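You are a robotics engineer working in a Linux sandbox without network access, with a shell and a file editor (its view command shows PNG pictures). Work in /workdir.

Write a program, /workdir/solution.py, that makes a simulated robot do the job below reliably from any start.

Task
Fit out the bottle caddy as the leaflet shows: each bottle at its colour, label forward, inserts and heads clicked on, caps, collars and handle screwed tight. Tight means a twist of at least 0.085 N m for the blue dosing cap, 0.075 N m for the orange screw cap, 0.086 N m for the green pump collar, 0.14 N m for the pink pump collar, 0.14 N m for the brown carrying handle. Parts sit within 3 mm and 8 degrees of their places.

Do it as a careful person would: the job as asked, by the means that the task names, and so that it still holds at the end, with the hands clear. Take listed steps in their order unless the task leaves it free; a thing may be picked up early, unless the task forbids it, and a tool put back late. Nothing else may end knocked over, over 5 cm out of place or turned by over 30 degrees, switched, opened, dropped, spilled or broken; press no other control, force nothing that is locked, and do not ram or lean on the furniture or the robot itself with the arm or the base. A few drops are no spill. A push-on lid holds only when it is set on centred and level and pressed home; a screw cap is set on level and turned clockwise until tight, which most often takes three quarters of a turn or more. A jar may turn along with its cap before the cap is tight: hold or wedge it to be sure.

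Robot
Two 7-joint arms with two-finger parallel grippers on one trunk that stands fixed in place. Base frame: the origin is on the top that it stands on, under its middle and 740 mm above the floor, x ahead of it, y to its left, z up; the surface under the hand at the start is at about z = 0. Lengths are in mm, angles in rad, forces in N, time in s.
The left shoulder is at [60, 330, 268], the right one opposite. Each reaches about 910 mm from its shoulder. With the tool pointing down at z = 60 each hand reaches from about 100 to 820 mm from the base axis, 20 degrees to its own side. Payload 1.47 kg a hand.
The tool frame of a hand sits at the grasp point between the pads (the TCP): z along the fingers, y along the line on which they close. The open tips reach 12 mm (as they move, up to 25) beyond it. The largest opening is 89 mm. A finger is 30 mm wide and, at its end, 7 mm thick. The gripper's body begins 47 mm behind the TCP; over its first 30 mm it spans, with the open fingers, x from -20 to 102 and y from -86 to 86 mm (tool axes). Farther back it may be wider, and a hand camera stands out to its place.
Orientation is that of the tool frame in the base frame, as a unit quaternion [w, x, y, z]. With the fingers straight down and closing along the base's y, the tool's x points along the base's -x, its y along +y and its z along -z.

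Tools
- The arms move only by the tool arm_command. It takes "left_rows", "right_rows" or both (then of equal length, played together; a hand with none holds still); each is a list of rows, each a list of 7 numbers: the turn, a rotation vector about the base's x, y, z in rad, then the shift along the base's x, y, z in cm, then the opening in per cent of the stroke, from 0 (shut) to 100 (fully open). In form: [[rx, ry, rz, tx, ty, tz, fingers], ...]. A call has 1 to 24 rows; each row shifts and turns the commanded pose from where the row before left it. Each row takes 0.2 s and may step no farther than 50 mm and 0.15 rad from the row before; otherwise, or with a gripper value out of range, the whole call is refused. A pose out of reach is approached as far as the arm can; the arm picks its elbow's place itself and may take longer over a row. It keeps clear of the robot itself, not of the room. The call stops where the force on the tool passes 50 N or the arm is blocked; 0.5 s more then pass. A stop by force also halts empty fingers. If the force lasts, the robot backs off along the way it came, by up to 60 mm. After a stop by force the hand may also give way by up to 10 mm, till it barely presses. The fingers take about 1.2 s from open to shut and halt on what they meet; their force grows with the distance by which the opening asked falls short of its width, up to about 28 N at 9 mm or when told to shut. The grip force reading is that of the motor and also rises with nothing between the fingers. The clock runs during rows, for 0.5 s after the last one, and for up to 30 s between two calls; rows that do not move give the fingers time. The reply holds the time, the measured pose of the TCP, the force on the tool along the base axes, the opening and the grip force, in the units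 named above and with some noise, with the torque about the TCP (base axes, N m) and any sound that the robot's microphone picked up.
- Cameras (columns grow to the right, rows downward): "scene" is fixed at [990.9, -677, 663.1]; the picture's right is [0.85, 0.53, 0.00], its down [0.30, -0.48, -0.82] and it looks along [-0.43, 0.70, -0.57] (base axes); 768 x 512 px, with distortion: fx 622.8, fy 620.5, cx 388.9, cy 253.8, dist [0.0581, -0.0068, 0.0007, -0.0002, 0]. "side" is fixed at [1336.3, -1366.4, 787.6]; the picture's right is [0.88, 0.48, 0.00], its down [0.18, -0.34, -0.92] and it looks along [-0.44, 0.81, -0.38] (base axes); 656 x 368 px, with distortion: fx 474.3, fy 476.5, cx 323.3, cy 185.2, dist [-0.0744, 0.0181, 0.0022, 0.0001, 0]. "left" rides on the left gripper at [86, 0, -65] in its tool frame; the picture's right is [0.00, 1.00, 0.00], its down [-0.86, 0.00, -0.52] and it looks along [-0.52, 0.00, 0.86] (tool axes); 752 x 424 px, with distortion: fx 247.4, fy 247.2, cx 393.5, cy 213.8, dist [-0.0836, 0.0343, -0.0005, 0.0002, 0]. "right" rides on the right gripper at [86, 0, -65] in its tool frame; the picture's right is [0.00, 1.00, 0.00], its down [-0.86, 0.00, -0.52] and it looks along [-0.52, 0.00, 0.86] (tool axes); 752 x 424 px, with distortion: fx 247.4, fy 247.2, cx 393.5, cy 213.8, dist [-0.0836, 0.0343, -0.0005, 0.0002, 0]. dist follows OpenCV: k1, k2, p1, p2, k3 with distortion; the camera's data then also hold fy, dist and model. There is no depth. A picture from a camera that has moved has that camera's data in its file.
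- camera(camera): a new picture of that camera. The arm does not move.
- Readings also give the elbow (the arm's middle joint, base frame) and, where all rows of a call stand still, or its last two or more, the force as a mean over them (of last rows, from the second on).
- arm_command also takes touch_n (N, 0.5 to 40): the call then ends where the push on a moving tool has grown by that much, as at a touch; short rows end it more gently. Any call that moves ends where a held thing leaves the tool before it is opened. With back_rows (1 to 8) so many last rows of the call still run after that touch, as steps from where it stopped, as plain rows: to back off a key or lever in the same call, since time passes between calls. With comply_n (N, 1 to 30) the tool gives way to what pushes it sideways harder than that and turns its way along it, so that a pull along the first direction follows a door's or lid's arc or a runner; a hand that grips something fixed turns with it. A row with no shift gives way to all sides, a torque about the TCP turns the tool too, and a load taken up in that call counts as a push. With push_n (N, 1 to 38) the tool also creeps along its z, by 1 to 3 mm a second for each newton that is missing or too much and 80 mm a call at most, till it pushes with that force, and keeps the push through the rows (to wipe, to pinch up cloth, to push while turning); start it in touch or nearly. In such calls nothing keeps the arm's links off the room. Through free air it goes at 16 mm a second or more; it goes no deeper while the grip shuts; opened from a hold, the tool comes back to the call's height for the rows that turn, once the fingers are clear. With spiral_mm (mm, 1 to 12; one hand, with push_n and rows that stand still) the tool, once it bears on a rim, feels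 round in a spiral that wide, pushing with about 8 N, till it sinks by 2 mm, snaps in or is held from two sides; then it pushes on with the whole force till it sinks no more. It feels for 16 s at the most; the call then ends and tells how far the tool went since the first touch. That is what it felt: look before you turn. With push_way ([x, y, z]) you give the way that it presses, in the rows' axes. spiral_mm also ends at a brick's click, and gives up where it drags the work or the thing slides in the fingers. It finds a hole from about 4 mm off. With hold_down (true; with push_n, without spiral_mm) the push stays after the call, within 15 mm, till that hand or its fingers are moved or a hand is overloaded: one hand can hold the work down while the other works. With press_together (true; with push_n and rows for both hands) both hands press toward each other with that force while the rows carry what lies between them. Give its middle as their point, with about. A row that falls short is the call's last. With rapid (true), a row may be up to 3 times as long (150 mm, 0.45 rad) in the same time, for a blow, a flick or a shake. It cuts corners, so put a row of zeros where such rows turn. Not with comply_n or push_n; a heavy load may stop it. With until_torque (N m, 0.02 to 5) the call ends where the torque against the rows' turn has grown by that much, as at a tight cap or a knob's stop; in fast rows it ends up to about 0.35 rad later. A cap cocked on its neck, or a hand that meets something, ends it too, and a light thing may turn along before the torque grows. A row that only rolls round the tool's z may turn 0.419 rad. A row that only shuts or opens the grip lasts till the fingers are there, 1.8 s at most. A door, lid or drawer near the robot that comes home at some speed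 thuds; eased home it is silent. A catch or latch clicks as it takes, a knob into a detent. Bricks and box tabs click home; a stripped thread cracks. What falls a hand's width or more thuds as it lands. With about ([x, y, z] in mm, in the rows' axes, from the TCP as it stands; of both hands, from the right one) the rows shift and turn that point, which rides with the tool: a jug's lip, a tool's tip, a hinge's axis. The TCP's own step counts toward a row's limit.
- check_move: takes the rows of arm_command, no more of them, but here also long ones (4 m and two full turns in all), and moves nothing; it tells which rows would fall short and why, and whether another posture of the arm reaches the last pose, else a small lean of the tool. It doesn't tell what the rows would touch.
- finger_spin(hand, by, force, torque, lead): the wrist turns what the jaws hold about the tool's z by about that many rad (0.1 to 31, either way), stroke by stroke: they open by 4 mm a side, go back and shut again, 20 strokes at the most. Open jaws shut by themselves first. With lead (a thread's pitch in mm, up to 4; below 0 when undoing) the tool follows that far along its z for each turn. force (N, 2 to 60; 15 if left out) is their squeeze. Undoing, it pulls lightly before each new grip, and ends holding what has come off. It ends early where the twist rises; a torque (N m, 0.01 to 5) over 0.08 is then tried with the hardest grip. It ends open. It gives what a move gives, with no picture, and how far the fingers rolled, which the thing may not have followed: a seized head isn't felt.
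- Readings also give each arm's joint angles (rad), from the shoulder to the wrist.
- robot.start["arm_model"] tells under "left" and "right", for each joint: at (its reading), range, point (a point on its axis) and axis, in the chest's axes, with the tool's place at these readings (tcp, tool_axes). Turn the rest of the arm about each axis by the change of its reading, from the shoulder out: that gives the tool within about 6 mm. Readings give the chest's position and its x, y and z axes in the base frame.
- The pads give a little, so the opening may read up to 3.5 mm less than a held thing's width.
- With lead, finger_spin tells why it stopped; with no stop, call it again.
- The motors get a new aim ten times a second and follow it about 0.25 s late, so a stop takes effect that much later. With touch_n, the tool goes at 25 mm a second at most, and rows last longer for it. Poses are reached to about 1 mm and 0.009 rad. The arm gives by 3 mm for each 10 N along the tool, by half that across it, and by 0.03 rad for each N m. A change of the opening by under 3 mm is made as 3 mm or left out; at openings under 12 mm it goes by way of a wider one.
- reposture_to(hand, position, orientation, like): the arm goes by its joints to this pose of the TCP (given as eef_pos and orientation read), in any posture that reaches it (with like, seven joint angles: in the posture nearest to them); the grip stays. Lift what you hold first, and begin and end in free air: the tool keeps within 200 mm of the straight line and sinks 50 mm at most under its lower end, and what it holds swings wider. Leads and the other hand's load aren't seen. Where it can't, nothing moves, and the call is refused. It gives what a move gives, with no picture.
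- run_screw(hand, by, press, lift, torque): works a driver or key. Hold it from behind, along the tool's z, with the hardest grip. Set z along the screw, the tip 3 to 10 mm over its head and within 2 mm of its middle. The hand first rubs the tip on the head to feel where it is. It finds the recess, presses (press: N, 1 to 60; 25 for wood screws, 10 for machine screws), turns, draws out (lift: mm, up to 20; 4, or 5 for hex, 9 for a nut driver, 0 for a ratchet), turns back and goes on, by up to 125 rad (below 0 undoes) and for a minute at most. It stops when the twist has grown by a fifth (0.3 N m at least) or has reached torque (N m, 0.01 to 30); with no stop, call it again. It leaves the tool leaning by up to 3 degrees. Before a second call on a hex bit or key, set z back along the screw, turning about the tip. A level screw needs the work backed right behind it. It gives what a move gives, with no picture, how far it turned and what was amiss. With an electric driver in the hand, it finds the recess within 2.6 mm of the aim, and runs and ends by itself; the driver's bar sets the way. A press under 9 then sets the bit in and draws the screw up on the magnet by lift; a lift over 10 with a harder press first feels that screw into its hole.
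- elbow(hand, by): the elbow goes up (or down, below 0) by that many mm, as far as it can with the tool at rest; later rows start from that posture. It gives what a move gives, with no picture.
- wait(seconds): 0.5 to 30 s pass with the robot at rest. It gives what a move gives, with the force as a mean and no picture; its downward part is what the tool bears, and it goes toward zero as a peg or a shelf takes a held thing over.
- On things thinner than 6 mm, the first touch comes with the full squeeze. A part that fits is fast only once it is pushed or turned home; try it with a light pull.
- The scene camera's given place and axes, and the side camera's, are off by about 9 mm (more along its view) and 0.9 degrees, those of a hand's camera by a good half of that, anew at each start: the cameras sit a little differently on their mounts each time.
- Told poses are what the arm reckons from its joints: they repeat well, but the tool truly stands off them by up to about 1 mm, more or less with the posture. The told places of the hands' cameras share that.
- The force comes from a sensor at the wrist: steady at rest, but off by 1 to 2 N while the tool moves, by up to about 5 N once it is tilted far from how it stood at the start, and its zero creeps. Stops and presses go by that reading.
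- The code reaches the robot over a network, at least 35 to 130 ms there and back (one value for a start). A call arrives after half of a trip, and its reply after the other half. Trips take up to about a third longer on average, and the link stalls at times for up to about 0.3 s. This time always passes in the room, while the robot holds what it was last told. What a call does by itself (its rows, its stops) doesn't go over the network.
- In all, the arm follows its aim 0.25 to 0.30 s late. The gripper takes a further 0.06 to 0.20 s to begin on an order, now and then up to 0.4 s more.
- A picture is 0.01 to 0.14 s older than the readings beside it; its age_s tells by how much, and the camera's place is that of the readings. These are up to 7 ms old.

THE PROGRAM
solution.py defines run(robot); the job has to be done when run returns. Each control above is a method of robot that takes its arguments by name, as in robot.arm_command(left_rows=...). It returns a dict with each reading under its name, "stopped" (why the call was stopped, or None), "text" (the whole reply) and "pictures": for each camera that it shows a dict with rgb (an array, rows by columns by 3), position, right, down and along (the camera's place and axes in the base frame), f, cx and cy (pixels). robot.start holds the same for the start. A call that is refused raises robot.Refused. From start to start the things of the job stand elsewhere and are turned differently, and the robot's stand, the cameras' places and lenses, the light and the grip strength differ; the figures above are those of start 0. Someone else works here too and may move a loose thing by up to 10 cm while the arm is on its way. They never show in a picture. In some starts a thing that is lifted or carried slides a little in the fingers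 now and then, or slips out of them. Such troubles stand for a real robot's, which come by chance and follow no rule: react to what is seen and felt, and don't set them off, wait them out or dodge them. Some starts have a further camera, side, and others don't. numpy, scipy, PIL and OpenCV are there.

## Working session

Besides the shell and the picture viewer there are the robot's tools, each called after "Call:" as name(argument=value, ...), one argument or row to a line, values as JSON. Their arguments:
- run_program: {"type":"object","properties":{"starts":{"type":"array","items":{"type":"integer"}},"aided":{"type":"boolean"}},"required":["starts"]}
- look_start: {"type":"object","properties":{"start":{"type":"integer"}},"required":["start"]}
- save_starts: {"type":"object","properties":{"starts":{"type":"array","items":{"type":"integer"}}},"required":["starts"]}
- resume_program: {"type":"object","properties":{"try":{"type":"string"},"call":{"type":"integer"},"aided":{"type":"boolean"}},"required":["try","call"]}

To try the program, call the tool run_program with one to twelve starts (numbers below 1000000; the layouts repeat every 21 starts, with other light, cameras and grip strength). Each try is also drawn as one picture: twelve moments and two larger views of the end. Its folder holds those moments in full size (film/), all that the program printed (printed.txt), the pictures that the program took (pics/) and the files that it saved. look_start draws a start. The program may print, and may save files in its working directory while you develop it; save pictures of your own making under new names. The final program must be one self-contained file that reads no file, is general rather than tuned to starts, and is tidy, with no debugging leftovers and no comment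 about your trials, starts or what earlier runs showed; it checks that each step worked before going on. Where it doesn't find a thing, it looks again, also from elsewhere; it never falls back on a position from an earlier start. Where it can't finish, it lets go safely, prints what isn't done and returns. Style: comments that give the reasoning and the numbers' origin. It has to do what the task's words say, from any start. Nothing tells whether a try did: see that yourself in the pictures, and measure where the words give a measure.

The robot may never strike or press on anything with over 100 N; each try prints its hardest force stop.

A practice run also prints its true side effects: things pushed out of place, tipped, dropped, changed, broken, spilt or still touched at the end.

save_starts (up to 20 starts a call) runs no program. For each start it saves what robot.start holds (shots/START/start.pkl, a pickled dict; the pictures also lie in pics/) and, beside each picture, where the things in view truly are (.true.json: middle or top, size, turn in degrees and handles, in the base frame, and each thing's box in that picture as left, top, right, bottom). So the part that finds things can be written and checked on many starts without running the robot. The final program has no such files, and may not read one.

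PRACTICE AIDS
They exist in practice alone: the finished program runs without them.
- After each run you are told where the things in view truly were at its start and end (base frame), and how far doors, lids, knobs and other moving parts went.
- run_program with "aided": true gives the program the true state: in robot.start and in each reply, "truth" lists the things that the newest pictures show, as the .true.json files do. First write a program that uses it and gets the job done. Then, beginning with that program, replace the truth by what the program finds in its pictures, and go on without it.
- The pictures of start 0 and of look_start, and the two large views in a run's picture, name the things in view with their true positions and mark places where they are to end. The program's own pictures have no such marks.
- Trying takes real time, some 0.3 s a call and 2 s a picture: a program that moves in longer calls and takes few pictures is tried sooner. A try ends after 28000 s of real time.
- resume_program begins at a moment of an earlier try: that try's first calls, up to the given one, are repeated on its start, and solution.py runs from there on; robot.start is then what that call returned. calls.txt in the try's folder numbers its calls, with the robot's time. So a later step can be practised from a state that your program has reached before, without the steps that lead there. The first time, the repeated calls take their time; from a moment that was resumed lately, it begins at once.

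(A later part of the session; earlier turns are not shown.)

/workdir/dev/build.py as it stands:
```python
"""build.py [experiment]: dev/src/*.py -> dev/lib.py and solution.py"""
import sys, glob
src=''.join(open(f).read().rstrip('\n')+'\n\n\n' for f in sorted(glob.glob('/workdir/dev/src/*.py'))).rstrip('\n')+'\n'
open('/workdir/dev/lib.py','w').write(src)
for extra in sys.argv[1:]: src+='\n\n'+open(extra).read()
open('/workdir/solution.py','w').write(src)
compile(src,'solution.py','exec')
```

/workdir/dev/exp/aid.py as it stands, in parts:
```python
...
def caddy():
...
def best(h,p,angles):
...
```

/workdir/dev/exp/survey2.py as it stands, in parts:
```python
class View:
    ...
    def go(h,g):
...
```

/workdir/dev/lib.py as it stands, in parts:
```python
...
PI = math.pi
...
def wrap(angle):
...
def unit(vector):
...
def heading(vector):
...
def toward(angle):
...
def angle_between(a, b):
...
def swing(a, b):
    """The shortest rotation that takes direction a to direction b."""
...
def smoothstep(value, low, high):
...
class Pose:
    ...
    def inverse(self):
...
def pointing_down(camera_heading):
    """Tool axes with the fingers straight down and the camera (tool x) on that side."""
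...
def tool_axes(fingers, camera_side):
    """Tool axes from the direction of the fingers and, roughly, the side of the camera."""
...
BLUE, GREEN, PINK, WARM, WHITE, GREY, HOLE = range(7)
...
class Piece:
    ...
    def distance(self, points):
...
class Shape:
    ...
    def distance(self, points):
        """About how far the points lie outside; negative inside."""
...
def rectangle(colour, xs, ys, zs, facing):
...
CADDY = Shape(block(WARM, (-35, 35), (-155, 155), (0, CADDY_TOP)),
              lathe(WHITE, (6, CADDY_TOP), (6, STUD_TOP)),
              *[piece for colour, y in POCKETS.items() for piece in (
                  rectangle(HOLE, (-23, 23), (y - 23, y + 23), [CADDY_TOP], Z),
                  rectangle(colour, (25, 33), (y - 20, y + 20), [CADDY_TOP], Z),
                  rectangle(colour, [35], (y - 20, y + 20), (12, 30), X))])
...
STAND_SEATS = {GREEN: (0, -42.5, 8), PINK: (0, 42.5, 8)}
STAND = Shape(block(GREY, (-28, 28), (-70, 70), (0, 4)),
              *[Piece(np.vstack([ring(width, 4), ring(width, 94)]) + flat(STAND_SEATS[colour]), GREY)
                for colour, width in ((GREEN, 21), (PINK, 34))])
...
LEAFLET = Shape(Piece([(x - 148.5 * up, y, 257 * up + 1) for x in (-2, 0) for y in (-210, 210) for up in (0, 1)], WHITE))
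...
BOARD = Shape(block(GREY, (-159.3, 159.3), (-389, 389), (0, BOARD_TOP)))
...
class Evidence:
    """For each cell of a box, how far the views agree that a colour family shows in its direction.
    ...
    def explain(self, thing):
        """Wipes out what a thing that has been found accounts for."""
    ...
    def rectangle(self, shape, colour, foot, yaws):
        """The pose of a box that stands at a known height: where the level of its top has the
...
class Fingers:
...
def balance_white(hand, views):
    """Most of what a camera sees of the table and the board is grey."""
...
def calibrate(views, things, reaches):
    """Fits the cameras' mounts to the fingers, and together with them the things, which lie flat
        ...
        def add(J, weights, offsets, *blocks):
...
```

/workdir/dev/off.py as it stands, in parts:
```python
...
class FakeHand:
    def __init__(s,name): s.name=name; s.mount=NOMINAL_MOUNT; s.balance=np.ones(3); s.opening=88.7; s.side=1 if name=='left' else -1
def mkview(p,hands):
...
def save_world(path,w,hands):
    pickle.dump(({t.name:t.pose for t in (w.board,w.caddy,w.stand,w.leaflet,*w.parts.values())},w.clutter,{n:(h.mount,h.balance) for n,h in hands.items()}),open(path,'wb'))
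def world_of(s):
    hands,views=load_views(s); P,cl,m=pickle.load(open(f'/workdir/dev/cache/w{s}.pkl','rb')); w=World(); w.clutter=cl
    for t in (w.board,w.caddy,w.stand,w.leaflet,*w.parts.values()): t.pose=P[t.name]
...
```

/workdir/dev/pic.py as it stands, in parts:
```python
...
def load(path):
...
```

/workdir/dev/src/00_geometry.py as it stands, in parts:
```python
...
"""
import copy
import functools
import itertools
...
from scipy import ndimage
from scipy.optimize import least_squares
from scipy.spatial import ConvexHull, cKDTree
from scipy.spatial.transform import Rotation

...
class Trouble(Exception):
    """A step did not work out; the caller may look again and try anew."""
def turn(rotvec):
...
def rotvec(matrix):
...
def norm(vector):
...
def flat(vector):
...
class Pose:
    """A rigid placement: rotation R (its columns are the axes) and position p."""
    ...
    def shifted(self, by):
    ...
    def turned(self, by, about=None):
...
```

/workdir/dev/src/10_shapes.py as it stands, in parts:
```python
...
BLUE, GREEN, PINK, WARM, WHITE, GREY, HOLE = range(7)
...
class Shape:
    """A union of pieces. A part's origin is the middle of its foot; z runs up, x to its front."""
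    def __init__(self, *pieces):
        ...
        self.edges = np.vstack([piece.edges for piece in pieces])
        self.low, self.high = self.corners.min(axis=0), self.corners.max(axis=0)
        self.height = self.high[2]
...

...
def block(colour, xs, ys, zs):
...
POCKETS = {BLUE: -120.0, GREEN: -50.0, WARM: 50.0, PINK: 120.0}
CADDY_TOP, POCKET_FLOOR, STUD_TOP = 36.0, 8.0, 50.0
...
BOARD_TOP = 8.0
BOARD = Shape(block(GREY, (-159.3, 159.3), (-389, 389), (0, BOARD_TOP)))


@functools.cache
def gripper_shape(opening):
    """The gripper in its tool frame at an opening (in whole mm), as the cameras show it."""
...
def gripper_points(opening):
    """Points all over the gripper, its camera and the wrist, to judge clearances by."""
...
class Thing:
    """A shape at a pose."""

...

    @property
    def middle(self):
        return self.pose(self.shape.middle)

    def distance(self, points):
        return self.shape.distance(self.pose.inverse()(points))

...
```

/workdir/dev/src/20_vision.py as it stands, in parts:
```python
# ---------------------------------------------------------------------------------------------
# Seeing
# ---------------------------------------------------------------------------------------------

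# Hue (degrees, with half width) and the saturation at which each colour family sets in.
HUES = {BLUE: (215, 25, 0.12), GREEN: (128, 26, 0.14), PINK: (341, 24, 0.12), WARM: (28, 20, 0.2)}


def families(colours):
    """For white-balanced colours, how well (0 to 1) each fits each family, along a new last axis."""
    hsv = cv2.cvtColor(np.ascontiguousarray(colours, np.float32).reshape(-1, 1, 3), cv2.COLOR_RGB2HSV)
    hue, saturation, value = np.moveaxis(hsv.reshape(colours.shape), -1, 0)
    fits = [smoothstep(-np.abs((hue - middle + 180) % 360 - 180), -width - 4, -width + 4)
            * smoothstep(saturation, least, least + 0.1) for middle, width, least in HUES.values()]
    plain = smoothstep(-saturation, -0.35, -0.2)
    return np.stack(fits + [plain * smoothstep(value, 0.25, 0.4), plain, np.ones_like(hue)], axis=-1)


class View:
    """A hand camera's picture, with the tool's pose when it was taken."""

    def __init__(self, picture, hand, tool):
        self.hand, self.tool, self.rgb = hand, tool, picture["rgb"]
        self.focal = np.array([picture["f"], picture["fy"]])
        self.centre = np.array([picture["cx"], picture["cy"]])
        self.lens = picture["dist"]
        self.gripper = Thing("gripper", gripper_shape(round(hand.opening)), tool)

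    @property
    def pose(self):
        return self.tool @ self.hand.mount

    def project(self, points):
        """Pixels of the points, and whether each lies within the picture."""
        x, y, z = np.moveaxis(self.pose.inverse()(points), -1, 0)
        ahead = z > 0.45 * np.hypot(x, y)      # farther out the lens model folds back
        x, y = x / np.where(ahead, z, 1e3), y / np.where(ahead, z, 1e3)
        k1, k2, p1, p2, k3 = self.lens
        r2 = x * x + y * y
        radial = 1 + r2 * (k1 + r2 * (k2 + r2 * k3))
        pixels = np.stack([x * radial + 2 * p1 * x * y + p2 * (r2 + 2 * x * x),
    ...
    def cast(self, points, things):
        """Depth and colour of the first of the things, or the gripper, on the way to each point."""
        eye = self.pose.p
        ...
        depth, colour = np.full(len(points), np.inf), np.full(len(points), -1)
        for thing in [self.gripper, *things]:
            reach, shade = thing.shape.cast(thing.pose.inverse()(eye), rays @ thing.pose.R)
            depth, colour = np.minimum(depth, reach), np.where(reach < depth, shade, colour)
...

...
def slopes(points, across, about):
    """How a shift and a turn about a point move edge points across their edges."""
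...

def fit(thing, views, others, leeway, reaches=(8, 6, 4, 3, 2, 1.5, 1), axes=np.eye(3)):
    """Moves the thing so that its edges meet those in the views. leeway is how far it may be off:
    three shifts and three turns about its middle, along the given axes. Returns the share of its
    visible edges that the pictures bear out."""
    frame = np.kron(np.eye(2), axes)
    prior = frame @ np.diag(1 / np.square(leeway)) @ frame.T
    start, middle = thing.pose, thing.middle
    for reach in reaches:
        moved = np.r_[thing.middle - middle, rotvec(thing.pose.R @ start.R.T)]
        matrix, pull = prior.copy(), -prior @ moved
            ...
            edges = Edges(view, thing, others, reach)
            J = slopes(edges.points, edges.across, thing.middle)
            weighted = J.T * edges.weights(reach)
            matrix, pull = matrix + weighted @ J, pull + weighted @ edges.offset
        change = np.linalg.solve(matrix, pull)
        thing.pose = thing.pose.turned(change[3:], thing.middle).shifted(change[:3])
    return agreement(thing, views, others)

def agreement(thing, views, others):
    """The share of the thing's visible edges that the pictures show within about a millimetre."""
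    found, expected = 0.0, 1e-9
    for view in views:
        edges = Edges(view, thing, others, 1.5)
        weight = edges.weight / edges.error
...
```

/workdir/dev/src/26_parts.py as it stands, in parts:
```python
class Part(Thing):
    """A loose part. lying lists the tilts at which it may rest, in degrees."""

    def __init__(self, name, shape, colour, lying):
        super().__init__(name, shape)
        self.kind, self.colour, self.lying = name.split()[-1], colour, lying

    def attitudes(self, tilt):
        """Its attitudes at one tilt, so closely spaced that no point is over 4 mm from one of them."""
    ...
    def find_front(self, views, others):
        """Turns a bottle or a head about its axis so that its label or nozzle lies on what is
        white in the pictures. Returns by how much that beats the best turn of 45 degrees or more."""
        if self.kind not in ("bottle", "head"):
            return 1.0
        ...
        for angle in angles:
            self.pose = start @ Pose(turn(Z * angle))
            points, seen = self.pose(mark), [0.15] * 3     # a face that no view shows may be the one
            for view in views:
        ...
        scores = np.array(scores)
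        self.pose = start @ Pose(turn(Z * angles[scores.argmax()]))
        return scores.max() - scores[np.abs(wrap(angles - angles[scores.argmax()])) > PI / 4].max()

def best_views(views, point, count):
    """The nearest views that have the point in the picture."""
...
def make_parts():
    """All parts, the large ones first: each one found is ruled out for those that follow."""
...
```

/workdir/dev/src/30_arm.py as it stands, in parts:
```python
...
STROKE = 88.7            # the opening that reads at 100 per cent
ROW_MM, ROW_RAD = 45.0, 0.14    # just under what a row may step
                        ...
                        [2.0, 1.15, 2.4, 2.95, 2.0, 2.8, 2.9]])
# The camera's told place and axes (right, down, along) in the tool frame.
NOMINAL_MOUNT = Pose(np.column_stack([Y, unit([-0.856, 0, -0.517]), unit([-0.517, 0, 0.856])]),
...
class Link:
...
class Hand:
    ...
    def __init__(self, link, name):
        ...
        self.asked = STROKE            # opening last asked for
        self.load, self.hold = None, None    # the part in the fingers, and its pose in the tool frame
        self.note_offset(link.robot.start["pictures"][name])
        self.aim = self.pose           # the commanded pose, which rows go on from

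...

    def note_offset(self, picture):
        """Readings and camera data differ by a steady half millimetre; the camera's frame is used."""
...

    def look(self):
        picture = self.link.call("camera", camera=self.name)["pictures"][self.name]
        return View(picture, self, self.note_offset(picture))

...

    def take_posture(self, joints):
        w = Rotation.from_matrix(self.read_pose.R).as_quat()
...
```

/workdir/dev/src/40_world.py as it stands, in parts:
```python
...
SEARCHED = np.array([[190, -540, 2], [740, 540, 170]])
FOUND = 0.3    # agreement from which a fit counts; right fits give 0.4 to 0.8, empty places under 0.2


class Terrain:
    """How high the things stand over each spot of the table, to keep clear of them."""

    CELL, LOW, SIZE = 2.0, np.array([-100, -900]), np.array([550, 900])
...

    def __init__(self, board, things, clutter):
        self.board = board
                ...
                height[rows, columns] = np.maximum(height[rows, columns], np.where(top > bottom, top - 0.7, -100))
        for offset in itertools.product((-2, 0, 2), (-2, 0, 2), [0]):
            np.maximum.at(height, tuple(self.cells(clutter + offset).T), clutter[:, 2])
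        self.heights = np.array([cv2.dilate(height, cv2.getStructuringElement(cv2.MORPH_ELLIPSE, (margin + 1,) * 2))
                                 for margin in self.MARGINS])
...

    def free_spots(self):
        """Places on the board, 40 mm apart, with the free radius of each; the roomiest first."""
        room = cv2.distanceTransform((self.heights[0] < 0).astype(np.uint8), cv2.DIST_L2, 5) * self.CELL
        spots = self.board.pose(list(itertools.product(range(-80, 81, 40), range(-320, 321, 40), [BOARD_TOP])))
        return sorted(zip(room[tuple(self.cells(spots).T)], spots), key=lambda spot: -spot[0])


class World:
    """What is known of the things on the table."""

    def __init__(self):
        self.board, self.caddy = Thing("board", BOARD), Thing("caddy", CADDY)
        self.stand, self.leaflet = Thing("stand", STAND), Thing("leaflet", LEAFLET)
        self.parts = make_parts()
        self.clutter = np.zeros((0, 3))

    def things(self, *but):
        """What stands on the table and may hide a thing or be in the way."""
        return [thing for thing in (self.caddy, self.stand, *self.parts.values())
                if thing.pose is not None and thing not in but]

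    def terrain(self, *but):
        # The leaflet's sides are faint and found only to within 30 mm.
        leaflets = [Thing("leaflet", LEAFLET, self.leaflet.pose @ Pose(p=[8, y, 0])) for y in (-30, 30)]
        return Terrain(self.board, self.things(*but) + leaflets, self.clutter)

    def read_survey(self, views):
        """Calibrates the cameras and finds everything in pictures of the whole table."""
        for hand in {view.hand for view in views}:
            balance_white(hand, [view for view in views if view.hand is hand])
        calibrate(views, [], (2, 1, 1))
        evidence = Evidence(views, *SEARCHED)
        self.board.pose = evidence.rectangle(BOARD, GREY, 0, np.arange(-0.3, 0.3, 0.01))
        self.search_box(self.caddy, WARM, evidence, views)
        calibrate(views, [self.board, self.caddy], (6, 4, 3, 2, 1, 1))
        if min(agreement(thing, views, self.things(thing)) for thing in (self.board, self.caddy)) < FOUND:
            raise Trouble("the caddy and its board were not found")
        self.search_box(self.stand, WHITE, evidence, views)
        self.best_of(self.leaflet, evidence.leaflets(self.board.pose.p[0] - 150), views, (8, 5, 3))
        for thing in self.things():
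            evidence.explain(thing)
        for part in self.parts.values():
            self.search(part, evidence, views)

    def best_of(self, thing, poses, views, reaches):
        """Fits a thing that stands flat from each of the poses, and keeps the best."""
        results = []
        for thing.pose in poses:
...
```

```bash
cd /workdir; python - <<'E'
import re
def sub(f,a,b,n=1):
    s=open(f).read(); assert s.count(a)>=1,(f,a); open(f,'w').write(s.replace(a,b) if n==0 else s.replace(a,b,n))
g='dev/src/00_geometry.py'
sub(g,"import copy\n","import collections\nimport copy\n")
sub(g,"from scipy.optimize import least_squares\nfrom scipy.spatial import ConvexHull, cKDTree\n","from scipy.spatial import ConvexHull\n")
sub(g,'''    @property
    def axis(self):''','''    def spun(self, angle):
        """Turned about its own z."""
        return self @ Pose(turn(Z * angle))

    def at_height(self, z):
        return Pose(self.R, [*self.p[:2], z])

    @property
    def axis(self):''')
s='dev/src/10_shapes.py'
sub(s,"        self.low, self.high = self.corners.min","        self.points = np.vstack([self.corners, self.edges[:, :3]])\n        self.low, self.high = self.corners.min")
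sub(s,"BOARD = Shape(block(GREY, (-159.3, 159.3), (-389, 389), (0, BOARD_TOP)))\n","""BOARD = Shape(block(GREY, (-159.3, 159.3), (-389, 389), (0, BOARD_TOP)))
PEG = Shape(block(GREY, (80, 90), (90, 100), (0, 24)))     # room for the handle's peg, in the board's frame
""")
v='dev/src/20_vision.py'
sub(v,'''        self.gripper = Thing("gripper", gripper_shape(round(hand.opening)), tool)
''','''        self.gripper = Thing("gripper", gripper_shape(round(hand.opening)), tool)
        self.load = hand.load and Thing("load", hand.load.shape, tool @ hand.hold)
''')
sub(v,'''        """Depth and colour of the first of the things, or the gripper, on the way to each point."""''','''        """Depth and colour of what is met first on the way to each point: thing, gripper or load."""''')
sub(v,"        for thing in [self.gripper, *things]:\n","        for thing in {self.gripper, self.load, *things} - {None}:\n")
sub('dev/off.py',"s.opening=88.7;","s.opening=88.7; s.load=None;")

a='dev/src/30_arm.py'
src=open(a).read()
src=src[:src.index("    def take_posture(self, joints):")]
src=src.replace("        self.load, self.hold = None, None    # the part in the fingers, and its pose in the tool frame\n",
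"        self.load, self.hold = None, None    # the part in the fingers, and its pose in the tool frame\n        self.parked = False\n")
src=src.replace('''    def note_offset(self, picture):''','''    @property
    def twist(self):
        """The torque with which something resists a clockwise turn, seen from above."""
        return float(self.reading("torque")[2])

    def note_offset(self, picture):''')
src+='''    def reaches(self, pose, terrain):
        """Whether the arm can be at the pose and above it, with the forearm (55 mm in radius) clear
        and some roll of the wrist to spare."""
        for joints in self.postures(pose):
            points = self.arm.forward(joints)[1]
            forearm = np.linspace(points[3], points[5], 8)[:, None] + 55 * np.array([X, -X, Y, -Y, -Z])
            if (abs(joints[6]) < MOST_ROLL and terrain.rise(forearm.reshape(-1, 3), 10) < 0
                    and self.arm.solve(pose.shifted(80 * Z), joints) is not None):
                return True
        return False

    def effort(self, pose):
        """Ranks poses: near the shoulder and in the middle of the wrist's range is easiest."""
        return (norm(pose.p - self.shoulder) / 250) ** 2 + (self.roll(pose) / 1.8) ** 2

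    def cloud(self):
        """Points all over the gripper and its load, in the tool frame."""
        points = gripper_points(round(max(self.asked, self.opening)))
        return points if self.load is None else np.vstack([points, self.hold(self.load.shape.points)])

    def route(self, goal, terrain):
        """Poses from above the tool to above the goal: one arch, 20 mm clear of all that is known.
        A load is kept that low so that it cannot fall far; an empty hand passes over everything."""
        poses, cloud = [self.aim, *self.path([goal], 30)], self.cloud()
        heights = np.array([pose.p[2] + max(0.0, terrain.rise(pose(cloud), 20)) for pose in poses])
        if self.load is None and norm(flat(goal.p - self.aim.p)) > 150:
            heights[2:-2] = np.maximum(heights[2:-2], CRUISE)
        heights[1:-1] = ndimage.maximum_filter1d(heights, 3)[1:-1]     # the arm cuts corners by a row
        heights = np.minimum(np.maximum.accumulate(heights), np.maximum.accumulate(heights[::-1])[::-1])
        return [pose.at_height(height) for pose, height in zip(poses, heights)]

    # Motion

    def play(self, poses, **options):
        """Runs through the poses, one a row. Tells whether a touch or twist that was asked for in
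        the options has ended the run; anything else that ends it is trouble."""
        self.parked = False
        for first in range(0, len(poses), 24):
            batch = poses[first:first + 24]
            rows = [[*rotvec(b.R @ a.R.T), *((b.p - a.p) / 10), min(100.0, self.asked / STROKE * 100)]
                    for a, b in zip([self.aim] + batch, batch)]
            reply = self.link.call("arm_command", **options,
                                   **{f"{self.name}_rows": [[float(v) for v in row] for row in rows]})
            problem = reply["stopped"] or ("out of reach" if "out of reach" in reply["text"] else None)
            self.aim = self.pose if problem else batch[-1]
            if self.load is not None and self.opening < 3:
                raise Trouble(f"the {self.load.name} has slipped out of the fingers")
            if problem and not (options and "asked" in problem):
                raise Trouble(f"the {self.name} arm stopped: {problem}")
            if problem:
                return True
        return False

    def move(self, *goals, step=ROW_MM):
        """A move through free air."""
        self.play(self.path(goals, step))
        # The tool sticks within half a millimetre of its aim, either way, so averaging the
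        # readings finds the aim again after a stop has left it uncertain.
        pose, goal = self.pose, self.aim
        short = norm(pose.p - goal.p) > 4 or norm(rotvec(pose.R @ goal.R.T)) > 0.04
        share = 1.0 if short else 0.25
        self.aim = goal.turned(share * rotvec(pose.R @ goal.R.T)).shifted(share * (pose.p - goal.p))
        if short:
            raise Trouble(f"the {self.name} arm fell short of its aim")

    def feel(self, goal, force, step):
        """Goes toward the goal until the push has grown by that force, and tells whether it has.
        The arm stops a row late, and each millimetre more presses with 2 N."""
        return self.play(self.path([goal], step), touch_n=force)

    def approach(self, goal):
        """A move among things, which ends if anything is met."""
        if self.feel(goal, 6, 15):
            raise Trouble(f"the {self.name} hand has met something on its way")

    def rest(self, rows=3):
        self.play([self.aim] * rows)

    def grip(self, opening):
        self.asked = float(np.clip(opening, 0.0, STROKE))
        self.play([self.aim])

    def reposture(self, pose, joints):
        """Goes to the pose by the joints, in the posture nearest to these."""
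        told = Pose(self.offset.R.T @ pose.R, pose.p - self.offset.p)
        x, y, z, w = Rotation.from_matrix(told.R).as_quat().tolist()
        reply = self.link.call("reposture_to", hand=self.name, position=told.p.tolist(),
                               orientation=[w, x, y, z], like=joints.tolist())
        self.aim = self.pose
        if reply["stopped"]:
            raise Trouble(f"the {self.name} arm stopped: {reply['stopped']}")

    def can_follow(self, goals, joints):
        return self.arm.follow(self.path(goals), joints) is not None

    def travel(self, goal, terrain, *onward):
        """Up, over and down to the goal, or to as near above it as is clear. The elbow is set anew
        if the way, or the onward poses, would take a joint out of its safe range."""
        route = self.route(goal, terrain)
        if route[0].p[2] > self.aim.p[2] + 1:
            self.move(route[0], step=20)
        for share in (0.0, 0.5, 1.0):
            if self.can_follow([*route[1:], *onward], self.joints):
                return self.move(*route[1:])
            # The tool may sink by 50 mm meanwhile. If no posture will do from here, go on by a part.
            stretch = [pose.shifted(50 * Z) for pose in route[:1 + round(share * (len(route) - 1))]]
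            while len(stretch) > 1 and not self.can_follow(stretch, self.joints):
                stretch.pop()
            self.move(*stretch)
            route = self.route(goal, terrain)
            postures = list(self.postures(self.aim))
            fitting = [joints for joints in postures if self.can_follow([*route, *onward], joints)]
            for joints in (fitting or postures)[:1]:
                self.reposture(self.aim, joints)
            if fitting:
                return self.move(*route)
        raise Trouble(f"the {self.name} arm has no safe posture for a move")

    def line_up(self, goal, point):
        """Comes down to the goal until a point of the tool is within 0.3 mm of its place there,
        sideways. The joints stick, so a correction only takes as part of a longer move."""
        for _ in range(4):
            self.play(self.path([goal.shifted(3 * Z)], 10) + [goal.shifted(z * Z) for z in (3, 2, 1, 0)])
            error = flat(self.pose(point) - goal(point))
            self.aim = self.aim.shifted(0.7 * error)
            if norm(error) < 0.3:
                self.aim = self.aim.shifted(-0.7 * error)
                break
'''
src=src.replace('''# The camera's told place''','''MOST_ROLL = 2.7          # how far joint 7 is planned to turn, which leaves room for corrections
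CRUISE = 205.0           # a height of the TCP at which the tips pass over the standing handle
# The camera's told place''')
open(a,'w').write(src)

p='dev/src/26_parts.py'
sub(p,'''class Part(Thing):
    """A loose part. lying lists the tilts at which it may rest, in degrees."""

    def __init__(self, name, shape, colour, lying):
        super().__init__(name, shape)
        self.kind, self.colour, self.lying = name.split()[-1], colour, lying
''','''# For each kind of part: how high on it the finger tips go in a grip from above, and the stretch of
# it that is gripped from the side. Then three heights of its foot over the board, which follow from
# the parts' sizes: where it would catch on its seat's rim, below which it has entered, and home.
Kind = collections.namedtuple("Kind", "tips waist rim entered home")
KINDS = {"bottle": Kind(52, (40, 70), CADDY_TOP, 14, POCKET_FLOOR),
         "insert": Kind(11.5, (0, 10), 108, 104, 100),
         "cap": Kind(8, (2, 27), 110, 104, 95.3),
         "pump": Kind(91.5, (88, 90), 44, 39, 20.5),
         "collar": Kind(3, (1, 17), 110.5, 102.3, 95),
         "head": Kind(3, (1, 17), 130.5, 127, 122),
         "handle": Kind(128, (70, 110), STUD_TOP, 48, 37)}
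# The twists (N m) that the task calls tight.
TIGHT = {"blue cap": 0.085, "orange cap": 0.075, "green collar": 0.086, "pink collar": 0.14, "brown handle": 0.14}


class Part(Thing):
    """A loose part. lying lists the tilts at which it may rest, in degrees."""

    def __init__(self, name, shape, colour, lying):
        super().__init__(name, shape)
        self.kind, self.colour, self.lying = name.split()[-1], colour, lying
        self.sizes = KINDS[self.kind]
        self.has_front = self.kind in ("bottle", "head")
        self.last_place = None      # where it was last seen or held
''')
sub(p,'''        if self.kind not in ("bottle", "head"):''','''        if not self.has_front:''')
sub(p,"            self.pose = start @ Pose(turn(Z * angle))\n","            self.pose = start.spun(angle)\n")
sub(p,"        self.pose = start @ Pose(turn(Z * angles[scores.argmax()]))\n","        self.pose = start.spun(angles[scores.argmax()])\n")

w='dev/src/40_world.py'
sub(w,"    def __init__(self, board, things, clutter):","    def __init__(self, board, things):")
sub(w,'''        for offset in itertools.product((-2, 0, 2), (-2, 0, 2), [0]):
            np.maximum.at(height, tuple(self.cells(clutter + offset).T), clutter[:, 2])
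''','')
sub(w,"        self.clutter = np.zeros((0, 3))\n","        self.fitted = []        # the parts that sit on the caddy and move with it\n")
sub(w,'''        return Terrain(self.board, self.things(*but) + leaflets, self.clutter)
''','''        return Terrain(self.board, [*self.things(*but), *leaflets, Thing("peg", PEG, self.board.pose)])

    def stack(self, part):
        """What has been fitted at the part's pocket, from the bottom up."""
        return [other for other in self.fitted if other.colour == part.colour
                and other is not part and "handle" not in (other.kind, part.kind)]

    def mate(self, part):
        """The thing that the part goes onto or into. A head goes on the pump, not on its collar."""
        return [self.caddy, *(other for other in self.stack(part)[:STAGE[part.kind]])][-1]

    def seat(self, part):
        """The part's pose when it is home."""
        seat = self.caddy.pose @ Pose(p=[0, 0 if part.kind == "handle" else POCKETS[part.colour], part.sizes.home])
        mate = self.mate(part)
        if mate is not self.caddy:
            seat.p[:2] = mate.pose(Z * mate.shape.height)[:2]
        return seat
''')
sub(w,"FOUND = 0.3 ","STAGE = {\"bottle\": 0, \"handle\": 0, \"insert\": 1, \"pump\": 1, \"cap\": 2, \"collar\": 2, \"head\": 2}\nFOUND = 0.3 ")
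E
sed -i 's/,w.clutter,{n:/,None,{n:/; s/; w.clutter=cl//' dev/off.py
```

```text
(no output)
```

```bash
cd /workdir; python - <<'E'
def sub(f,a,b,n=1):
    s=open(f).read(); assert s.count(a)>=1,(f,a); open(f,'w').write(s.replace(a,b) if n==0 else s.replace(a,b,n))
a='dev/src/30_arm.py'
sub(a,'''            self.aim = self.aim.shifted(0.7 * error)
            if norm(error) < 0.3:
                self.aim = self.aim.shifted(-0.7 * error)
                break
''','''            if norm(error) < 0.3:
                break
            self.aim = self.aim.shifted(0.7 * error)

    def rolling(self, about, step, lead, terrain):
        """Up to a call's rows that turn the tool about an upright line and follow a thread's lead,
        as far as the wrist and the things around allow."""
        poses, joints = [], self.joints
        for angle in step * np.arange(1, 25):
            pose = self.aim.turned(Z * angle, about).shifted(Z * lead * angle / (2 * PI))
            joints = self.arm.solve(pose, joints)
            if (joints is None or self.side * joints[6] * np.sign(step) > MOST_ROLL
                    or terrain.clearance(pose(self.cloud())) < LEAST_ROOM):
                break
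            poses.append(pose)
        return poses
''')
sub(a,"CRUISE = 205.0 ","LEAST_ROOM = 4.0         # the least clearance between the gripper and other things\nCRUISE = 205.0 ")
sub(a,'''    def look(self):
''','''    def look(self):
        self.rest(1)     # a picture may be 0.14 s old, and the arm comes to rest late
''')
v='dev/src/20_vision.py'
sub(v,'''def fit(thing, views, others, leeway, reaches=(8, 6, 4, 3, 2, 1.5, 1), axes=np.eye(3)):
    """Moves the thing so that its edges meet those in the views. leeway is how far it may be off:
    three shifts and three turns about its middle, along the given axes. Returns the share of its
    visible edges that the pictures bear out."""''','''def fit(thing, views, others, leeway, reaches=(8, 6, 4, 3, 2, 1.5, 1), axes=np.eye(3), pivot=None):
    """Moves the thing so that its edges meet those in the views. leeway is how far it may be off:
    three shifts and three turns along the given axes, about a pivot in it (else its middle).
    Returns its agreement with the views."""''')
sub(v,'''    start, middle = thing.pose, thing.middle
''','''    start, pivot = thing.pose, thing.shape.middle if pivot is None else pivot
''')
sub(v,"np.r_[thing.middle - middle, rotvec","np.r_[thing.pose(pivot) - start(pivot), rotvec")
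sub(v,"            J = slopes(edges.points, edges.across, thing.middle)\n            weighted","            J = slopes(edges.points, edges.across, thing.pose(pivot))\n            weighted")
sub(v,"        thing.pose = thing.pose.turned(change[3:], thing.middle).shifted(change[:3])\n    return agreement","        thing.pose = thing.pose.turned(change[3:], thing.pose(pivot)).shifted(change[:3])\n    return agreement")
sub(v,'''    """The share of the thing's visible edges that the pictures show within about a millimetre."""
    found, expected = 0.0, 1e-9
''','''    """The share of the thing's visible edges that the pictures show within about a millimetre.
    For a thing that is hardly in view it stays at FOUND: that is neither proof nor disproof."""
    found, expected = 16 * FOUND, 16.0
''')
sub(v,'''

def families(colours):''','''FOUND = 0.3    # agreement from which a fit counts; right fits give 0.4 to 0.8, empty places under 0.2


def families(colours):''')
p='dev/src/26_parts.py'
sub(p,"CADDY_TOP, 14, POCKET_FLOOR","CADDY_TOP, 30, POCKET_FLOOR")
sub(p,"110.5, 102.3, 95","110.5, 105.5, 95")
sub(p,"STUD_TOP, 48, 37","STUD_TOP, 47.8, 37")
sub(p,'''    def attitudes(self, tilt):''','''    def refit(self, views, others, reaches=(6, 4, 3, 2, 1.5, 1)):
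        """Fits it from where it is thought to be, and returns its agreement. What is nearly upright
        on a broad foot stands flat; pumps and the handle may lean in their holders."""
        flat_foot = self.kind not in ("pump", "handle") and self.pose.tilt < 0.14
        if flat_foot:
            self.pose = self.pose.turned(rotvec(swing(self.pose.axis, Z)), self.middle)
        lean = 0.002 if flat_foot else 0.1
        return fit(self, views, others, [5, 5, 1.5, lean, lean, 0.2 if self.has_front else 0.002], reaches)

    def attitudes(self, tilt):''')

w='dev/src/40_world.py'
s=open(w).read()
s=s[:s.index("class World:")]
s=s.replace(s[s.index("STAGE = "):s.index("\n\nclass Terrain")],"")
s+='''class World:
    """What is known of the things on the table. A part has no pose while it is held or lost."""

    def __init__(self):
        self.board, self.caddy = Thing("board", BOARD), Thing("caddy", CADDY)
        self.stand, self.leaflet = Thing("stand", STAND), Thing("leaflet", LEAFLET)
        self.parts = make_parts()
        self.fitted = []        # the parts that are home, in the order of their fitting

    def things(self, *but):
        """What stands on the table and may hide a thing or be in the way."""
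        return [thing for thing in (self.caddy, self.stand, *self.parts.values())
                if thing.pose is not None and thing not in but]

    def loose(self):
        return [part for part in self.parts.values() if part.pose is not None and part not in self.fitted]

    def terrain(self, *but):
        if self.leaflet.pose is None:      # nothing is known yet: anything may be anywhere
            return Terrain(None, [Thing("anything", Shape(block(GREY, *SEARCHED.T)), Pose())])
        # The leaflet's sides are faint and found only to within 30 mm.
        leaflets = [Thing("leaflet", LEAFLET, self.leaflet.pose @ Pose(p=[8, y, 0])) for y in (-30, 30)]
        return Terrain(self.board, [*self.things(*but), *leaflets, Thing("peg", PEG, self.board.pose)])

    # Seats

    def stack(self, part):
        """What else has been fitted at the part's pocket, from the bottom up."""
        return [other for other in self.fitted if other.colour == part.colour
                and other is not part and "handle" not in (other.kind, part.kind)]

    def mate(self, part):
        """The thing that the part goes onto or into; a head goes on the pump, not on its collar."""
        depth = {"bottle": 0, "insert": 1, "pump": 1}.get(part.kind, 2)
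        return [self.caddy, *self.stack(part)[:depth]][-1]

    def seat(self, part):
        """The part's pose when it is home."""
        seat = self.caddy.pose @ Pose(p=[0, 0 if part.kind == "handle" else POCKETS[part.colour], part.sizes.home])
        mate = self.mate(part)
        if mate is not self.caddy:
            seat.p[:2] = mate.pose(Z * mate.shape.height)[:2]
        return seat

    def misfit(self, part):
        """How far the part is from home: sideways, upward, leaning and, if that matters, turned."""
        pose = self.seat(part).inverse() @ part.pose
        return norm(pose.p[:2]), pose.p[2], pose.tilt, heading(pose.R[:, 0]) * part.has_front

    def has_entered(self, part):
        """Whether the part is in or on its seat and only has to be turned or pushed home."""
        aside, above, lean, turned = self.misfit(part)
        return (aside < 3.5 and above < part.sizes.entered - part.sizes.home and lean < 0.17
                and (part.kind != "bottle" or abs(turned) < 0.4))

    # Looking again

    def refit_caddy(self, views):
        """Fits the caddy from where it is thought to be; what is on it goes along."""
        before = self.caddy.pose
        if fit(self.caddy, views, self.things(self.caddy), [4, 4, 0.01, 1e-4, 1e-4, 0.03], (6, 4, 3, 2, 1)) < FOUND:
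            self.caddy.pose = before
            return False
        for part in self.fitted:
            part.pose = self.caddy.pose @ before.inverse() @ part.pose
        return True

    def refit(self, part, views):
        """Fits a part from where it is thought to be, or else marks it as lost."""
        part.last_place = part.middle
        if part.refit(views, self.things(part)) < FOUND:
            part.pose = None
            raise Trouble(f"the {part.name} is not where it was")

    def refit_seat(self, part, views):
        if not self.refit_caddy(views):
            raise Trouble("the caddy is not where it was")
        mate = self.mate(part)
        if mate is not self.caddy:
            if fit(mate, views, self.things(mate), [2, 2, 0.01, 1e-4, 1e-4, 0.05 if mate.has_front else 1e-4],
                   (3, 2, 1.5, 1, 1)) < FOUND:
                raise Trouble(f"the {mate.name} is not seen in its place")

    def seems_gone(self, part, views):
        """Whether views that should show the part clearly do not."""
        near = [view for view in best_views(views, part.middle, 4) if norm(view.pose.p - part.middle) < 380]
        return copy.copy(part).refit(near, self.things(part), (4, 3, 2)) < 0.2

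    # Searching

    def read_survey(self, views):
        """Calibrates the cameras and finds everything in pictures of the whole table."""
        for hand in {view.hand for view in views}:
            balance_white(hand, [view for view in views if view.hand is hand])
        calibrate(views, [], (2, 1, 1))
        evidence = Evidence(views, *SEARCHED)
        self.board.pose = evidence.rectangle(BOARD, GREY, 0, np.arange(-0.3, 0.3, 0.01))
        self.search_box(self.caddy, WARM, evidence, views)
        calibrate(views, [self.board, self.caddy], (6, 4, 3, 2, 1, 1))
        if min(agreement(thing, views, self.things(thing)) for thing in (self.board, self.caddy)) <= FOUND:
            raise Trouble("the caddy and its board were not found")
        self.search_box(self.stand, WHITE, evidence, views)
        self.best_of(self.leaflet, evidence.leaflets(self.board.pose.p[0] - 150), views, (8, 5, 3))
        self.search(self.parts.values(), evidence, views)

    def review(self, views, box, held):
        """Checks the things in the views, and searches the box for those that are lost."""
        evidence = Evidence(views, *box)
        before = self.caddy.pose
        if not self.refit_caddy(views):
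            if self.search_box(self.caddy, WARM, evidence, views) <= FOUND:
                self.caddy.pose = before
            for part in self.fitted:
                part.pose = self.caddy.pose @ before.inverse() @ part.pose
        for part in self.loose():
            if self.seems_gone(part, views):
                part.last_place, part.pose = part.middle, None
        self.search(self.lost(held), evidence, views)

    def lost(self, held):
        return [part for part in self.parts.values() if part.pose is None and part not in held]

    def best_of(self, thing, poses, views, reaches):
        """Fits a thing that stands flat from each of the poses, and keeps the best."""
        results = []
        for thing.pose in poses:
            results.append((fit(thing, views, self.things(thing), [8, 8, 0.01, 1e-4, 1e-4, 0.1], reaches), thing.pose))
        score, thing.pose = max(results, key=lambda result: result[0])
        return score

    def search_box(self, thing, colour, evidence, views):
        pose = evidence.rectangle(thing.shape, colour, BOARD_TOP, np.arange(0, PI, 0.025))
        return self.best_of(thing, [pose, pose.turned(Z * PI)], views, (6, 4, 3, 2, 1))

    def search(self, parts, evidence, views):
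        """Looks for the parts in what the known things leave of the evidence."""
        for thing in self.things(*parts):
            evidence.explain(thing)
        for part in parts:
            guesses = [] if part.pose is None else [part.pose]
            if part.kind == "pump":
                guesses.append(self.stand.pose @ Pose(p=STAND_SEATS[part.colour]))
            if part.last_place is not None and norm(flat(part.last_place - self.seat(part).p)) < 30:
                guesses += [self.seat(part).shifted(Z * up) for up in (0, part.sizes.rim - part.sizes.home)]
            part.score = part.search(evidence, views, self.board, self.things(part), guesses)
            if part.score <= FOUND + 0.01:
                part.pose = None
            else:
                part.last_place = part.middle
                evidence.explain(part)
'''
open(w,'w').write(s)

open('dev/src/45_plan.py','w').write('''# ---------------------------------------------------------------------------------------------
# Choosing grips
# ---------------------------------------------------------------------------------------------

BACK_OFF = Pose(p=-25 * Z)     # the tool comes to a grip, and leaves it, along its own axis
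FLOOR_GAP = 1.5                # what the fingers leave over the board: the arm is true to about 1 mm
Plan = collections.namedtuple("Plan", "hand grip opening end")


class Grip:
    """A way to hold a part. tips is the pose of the tool's axes at the finger tips, in the part's
    frame. Merit is counted in millimetres of clearance that it is worth."""

    def __init__(self, part, tips, merit, lean=None):
        points = tips.inverse()(part.shape.points)
        gripped = points[(np.abs(points[:, 0]) < 15) & (points[:, 2] < 0) & (points[:, 2] > -40), 1]
        self.width, middle = np.ptp(gripped), (gripped.max() + gripped.min()) / 2
        # In a grip from the side, the open fingers have to pass the whole part.
        self.span = self.width if lean is None else 2 * np.abs(points[:, 1] - middle).max()
        self.tool = tips @ Pose(p=[0, middle, -tip_reach(self.width)])
        self.merit, self.lean = merit, lean

    def floor_gap(self, part, terrain):
        tool = part.pose @ self.tool
        return min(terrain.floor_gap(tool(gripper_points(round(width)))) for width in (self.width, self.span + 14))


def top_grips(part, terrain):
    """Grips along the part's axis: across a bottle's faces, beside a head's nozzle, else anyhow."""
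    spins = {"bottle": np.arange(4) * PI / 2,
             "head": np.add.outer([0, PI], [-0.3, 0, 0.3]).ravel()}.get(part.kind, np.arange(24) * PI / 12)
    grips = [Grip(part, Pose(pointing_down(spin), Z * (part.sizes.tips + higher)), -2 * higher)
             for spin in spins for higher in (0, 2.5, 5) if part.sizes.tips + higher < part.shape.height - 3]
    return [grip for grip in grips if grip.floor_gap(part, terrain) > FLOOR_GAP]


def side_grips(part, terrain):
    """Grips that close level across the axis of a part that is not upright, with the tool pitched
    toward its top: pitching the tool the other way afterwards stands the part up."""
    leans = [toward(side) for side in ([heading(part.pose.axis)] if part.pose.tilt < 2.7 else np.arange(8) * PI / 4)]
    low, high = part.sizes.waist
    waist = part.pose(Z * np.arange(low, high + 0.5)[:, None])
    heights = np.linspace(low, high, 7)[1::2] if high - low > 4 else [(low + high) / 2]
    diameter = 2 * np.abs(part.shape.points[np.abs(part.shape.points[:, 2] - heights[-1]) < 3.5, 1]).max()
    grips = []
    for lean, pitch, camera_side in itertools.product(leans, np.radians([0, 15, 27, 35, 42, 49, 55]), (1, -1)):
        R = tool_axes(-math.cos(pitch) * Z - math.sin(pitch) * lean, camera_side * lean)
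        for height, across, depth in itertools.product(heights, (-10, -5, 0, 5, 10), (4, 7, 10, 15)):
            tips = Pose(R, part.pose(Z * height) + R @ [across, 0, depth])
            if terrain.floor_gap(tips([[15, 0, 0], [-15, 0, 0]])) < FLOOR_GAP:
                continue
            # A grip is the firmer the longer the line of contact and the deeper it lies in the pads.
            x, _, z = tips.inverse()(waist).T
            inside = np.minimum(15 - np.abs(x), -z)
            merit = 2.5 * math.sqrt(min(smoothstep(inside, 1.5, 5).sum(), 16)) + 0.6 * min(inside.max(), 10)
            grip = Grip(part, part.pose.inverse() @ tips, merit, lean)
            gap = grip.floor_gap(part, terrain)
            grip.merit += min(gap, 4) - 5 * (grip.width > diameter + 1.5)      # or it would pinch a nozzle
            gripper = gripper_shape(round(min(STROKE, grip.span + 14)))
            if gap > FLOOR_GAP and gripper.distance(grip.tool.inverse()(part.shape.points[::3])).min() > 5:
                grips.append(grip)
    return grips


def set_downs(part, grip, tilt):
    """Ways to let the part go on the board at that tilt: (merit, tool pose over the origin).
    The fingers or the camera may meet the board first. A squat part can then be let go a little
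    above it and still leaning, by 16 degrees less than it could lean without falling over."""
    squat = part.shape.height < 35
    spare = math.atan2(np.abs(part.shape.pieces[0].corners[:, 1]).max(), part.shape.middle[2]) - math.radians(16)
    lean = unit(flat(part.pose.axis)) if grip.lean is None else grip.lean
    for extra in np.arange(0, spare, math.radians(6)) if squat and grip.lean is not None else [0.0]:
        pose = Pose(swing(part.pose.axis, math.cos(tilt + extra) * Z + math.sin(tilt + extra) * lean) @ part.pose.R)
        lowest = pose(part.shape.corners)[:, 2].min()
        gap = max(0.0, lowest + FLOOR_GAP - (pose @ grip.tool)(gripper_points(round(grip.width)))[:, 2].min())
        tool = (pose @ grip.tool).shifted(Z * (BOARD_TOP + gap - lowest) - flat(pose(part.shape.middle)))
        lean_of_tool = angle_between(tool.axis, -Z)
        if gap <= 6 * squat and lean_of_tool < math.radians(58):
            yield -1.2 * gap - 10 * extra - 4 * lean_of_tool ** 2, tool


def on_spots(tool, spots):
    """A set-down at each of the spots, turned in twelve ways."""
    return [Pose(turn(Z * side), flat(spot)) @ tool for spot in spots for side in np.arange(12) * PI / 6]


def on_seat(part, seat, hold):
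    """The tool's poses with the part home: one if its front matters, else at every turn."""
    return [seat.spun(spin) @ hold.inverse() for spin in np.arange(1 if part.has_front else 24) * PI / 12]


def room(terrain, tool, opening):
    """The gripper's clearance at a pose and on its way there."""
    cloud = gripper_points(round(min(STROKE, opening)))
    return min(terrain.clearance(pose(cloud)) for pose in (tool, tool @ BACK_OFF))


def best_end(hand, terrain, tools, opening):
    """The roomiest and easiest of the tool's poses that the hand reaches, or None."""
    rooms = [room(terrain, tool, opening) for tool in tools]
    for k in np.argsort([hand.effort(tool) - min(gap, 14) for tool, gap in zip(tools, rooms)]):
        if rooms[k] >= LEAST_ROOM and hand.reaches(tools[k], terrain):
            return tools[k]
    return None


def best_plan(hands, part, terrain, ways, end_terrain):
    """The best hand and grip to take the part with, or None. A way is its merit, a grip, and a
    function that lists the tool's poses at which that grip could end."""
    ranked = []
    for merit, grip, ends in sorted(ways, key=lambda way: -way[0])[:400]:
        tool = part.pose @ grip.tool
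        # Less play between the open fingers and the part is worth it only to gain room outside.
        options = [(min(gap, 14) - cost, grip.span + play) for play, cost in ((14, 0), (8, 4))
                   for gap in [room(terrain, tool, grip.span + play)] if gap >= LEAST_ROOM]
        if options:
            worth, opening = max(options)
            ranked += [(merit + worth - hand.effort(tool), hand, grip, opening, ends) for hand in hands]
    tries = 0
    for _, hand, grip, opening, ends in sorted(ranked, key=lambda option: -option[0]):
        if tries < 60 and hand.reaches(part.pose @ grip.tool, terrain):
            tries += 1
            end = best_end(hand, end_terrain, ends(), grip.span + 10)
            if end is not None:
                return Plan(hand, grip, opening, end)
    return None


def plan_fitting(hands, world, part):
    """A plan that takes the part straight to its seat, or None."""
    end_terrain = world.terrain(part, *world.stack(part))
    terrain = end_terrain if world.has_entered(part) else world.terrain(part)
    if part.pose.tilt < 0.7:
        grips = top_grips(part, terrain)
    elif part.kind == "pump":
        # A pump cannot be stood up, so it goes into the neck in a pitched grip. The pads must end
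        # so little below its flange that its body has entered before they meet the neck.
        grips = [grip for grip in side_grips(part, terrain) if angle_between(grip.tool.axis, -Z) < 1.0
                 and grip.tool(gripper_shape(round(grip.width)).corners)[:, 2].min() > 71]
    else:
        return None
    ways = [(grip.merit, grip, functools.partial(on_seat, part, world.seat(part), grip.tool.inverse())) for grip in grips]
    return best_plan(hands, part, terrain, ways, end_terrain)


def plan_setting_down(hands, world, part, tilt):
    """A plan that leaves the part at that tilt on a free spot of the board, or None."""
    terrain = world.terrain(part)
    grips = top_grips(part, terrain) if part.pose.tilt < 0.7 else side_grips(part, terrain)
    spots = terrain.free_spots(part.shape.radius if tilt else part.shape.high[0])
    ways = [(grip.merit + merit, grip, functools.partial(on_spots, tool, spots))
            for grip in grips for merit, tool in set_downs(part, grip, tilt)]
    return best_plan(hands, part, terrain, ways, terrain)
''')
sub(w,'''    def free_spots(self):
        """Places on the board, 40 mm apart, with the free radius of each; the roomiest first."""''','''    def free_spots(self, radius):
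        """The roomiest places on the board, well inside its border, for a thing of that radius."""''')
sub(w,'''        return sorted(zip(room[tuple(self.cells(spots).T)], spots), key=lambda spot: -spot[0])
''','''        room, chosen = room[tuple(self.cells(spots).T)], []
        for k in np.argsort(-room):
            if room[k] > max(radius + 15, 0.6 * room.max()) and all(norm(spots[k] - spot) > 70 for spot in chosen):
                chosen.append(spots[k])
        return chosen[:6]
''')

open('dev/src/50_skills.py','w').write('''# ---------------------------------------------------------------------------------------------
# Handling
# ---------------------------------------------------------------------------------------------

# Where a part is tried when it catches on its seat's rim: a lattice of 0.9 mm, the nearest first.
# The cameras judge the way along the tool's x less well, so the search spreads faster that way.
PECKS = sorted((0.9 * np.array([i + j / 2, j * 0.866, 0]) for i in range(-6, 7) for j in range(-6, 7)),
               key=lambda offset: math.hypot(offset[0], 1.4 * offset[1]))[:40]


def camera_side(tool):
    return unit(flat(tool.R[:, 0]))


def looks(hand, terrain, tool, offsets):
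    """Close pictures from above a pose of the tool, shifted toward its camera by each offset.
    At -70 the camera looks straight down, where an error in height does not move what it sees."""
    views = []
    for offset in offsets:
        pose = tool.shifted(offset * camera_side(tool))
        if offset == 0 or hand.reaches(pose.shifted(Z * max(0.0, terrain.rise(pose(hand.cloud()), 20))), terrain):
            hand.travel(pose, terrain, *([] if offset else [tool]))
            views.append(hand.look())
    return views


def look_round(hand, terrain, centre, offset):
    """Pictures from four sides, starting with the side that the wrist is nearer to."""
    views = []
    for roll in np.array([2.4, 0.8, -0.8, -2.4]) * math.copysign(1, hand.roll(hand.aim)):
        side = heading(centre - hand.shoulder) + roll
        pose = Pose(pointing_down(side), centre + offset * toward(side))
        if hand.reaches(pose.shifted(Z * max(0.0, terrain.rise(pose(hand.cloud()), 20))), terrain):
            hand.travel(pose, terrain)
            views.append(hand.look())
    return views


def see_load(hand, world, view):
    """The load's pose in the tool frame as this view has it. If it has slid, then mostly
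    downward, or about the line between the pads."""
    pivot = Z * np.clip(hand.hold.inverse()(Z * 15)[2], 0, hand.load.shape.height)
    if fit(view.load, [view], world.things(), [1.5, 0.5, 5, 0.03, 0.1, 0.1 if hand.load.has_front else 0.002],
           axes=pointing_down(heading(view.tool.R[:, 0])), pivot=pivot) < FOUND:
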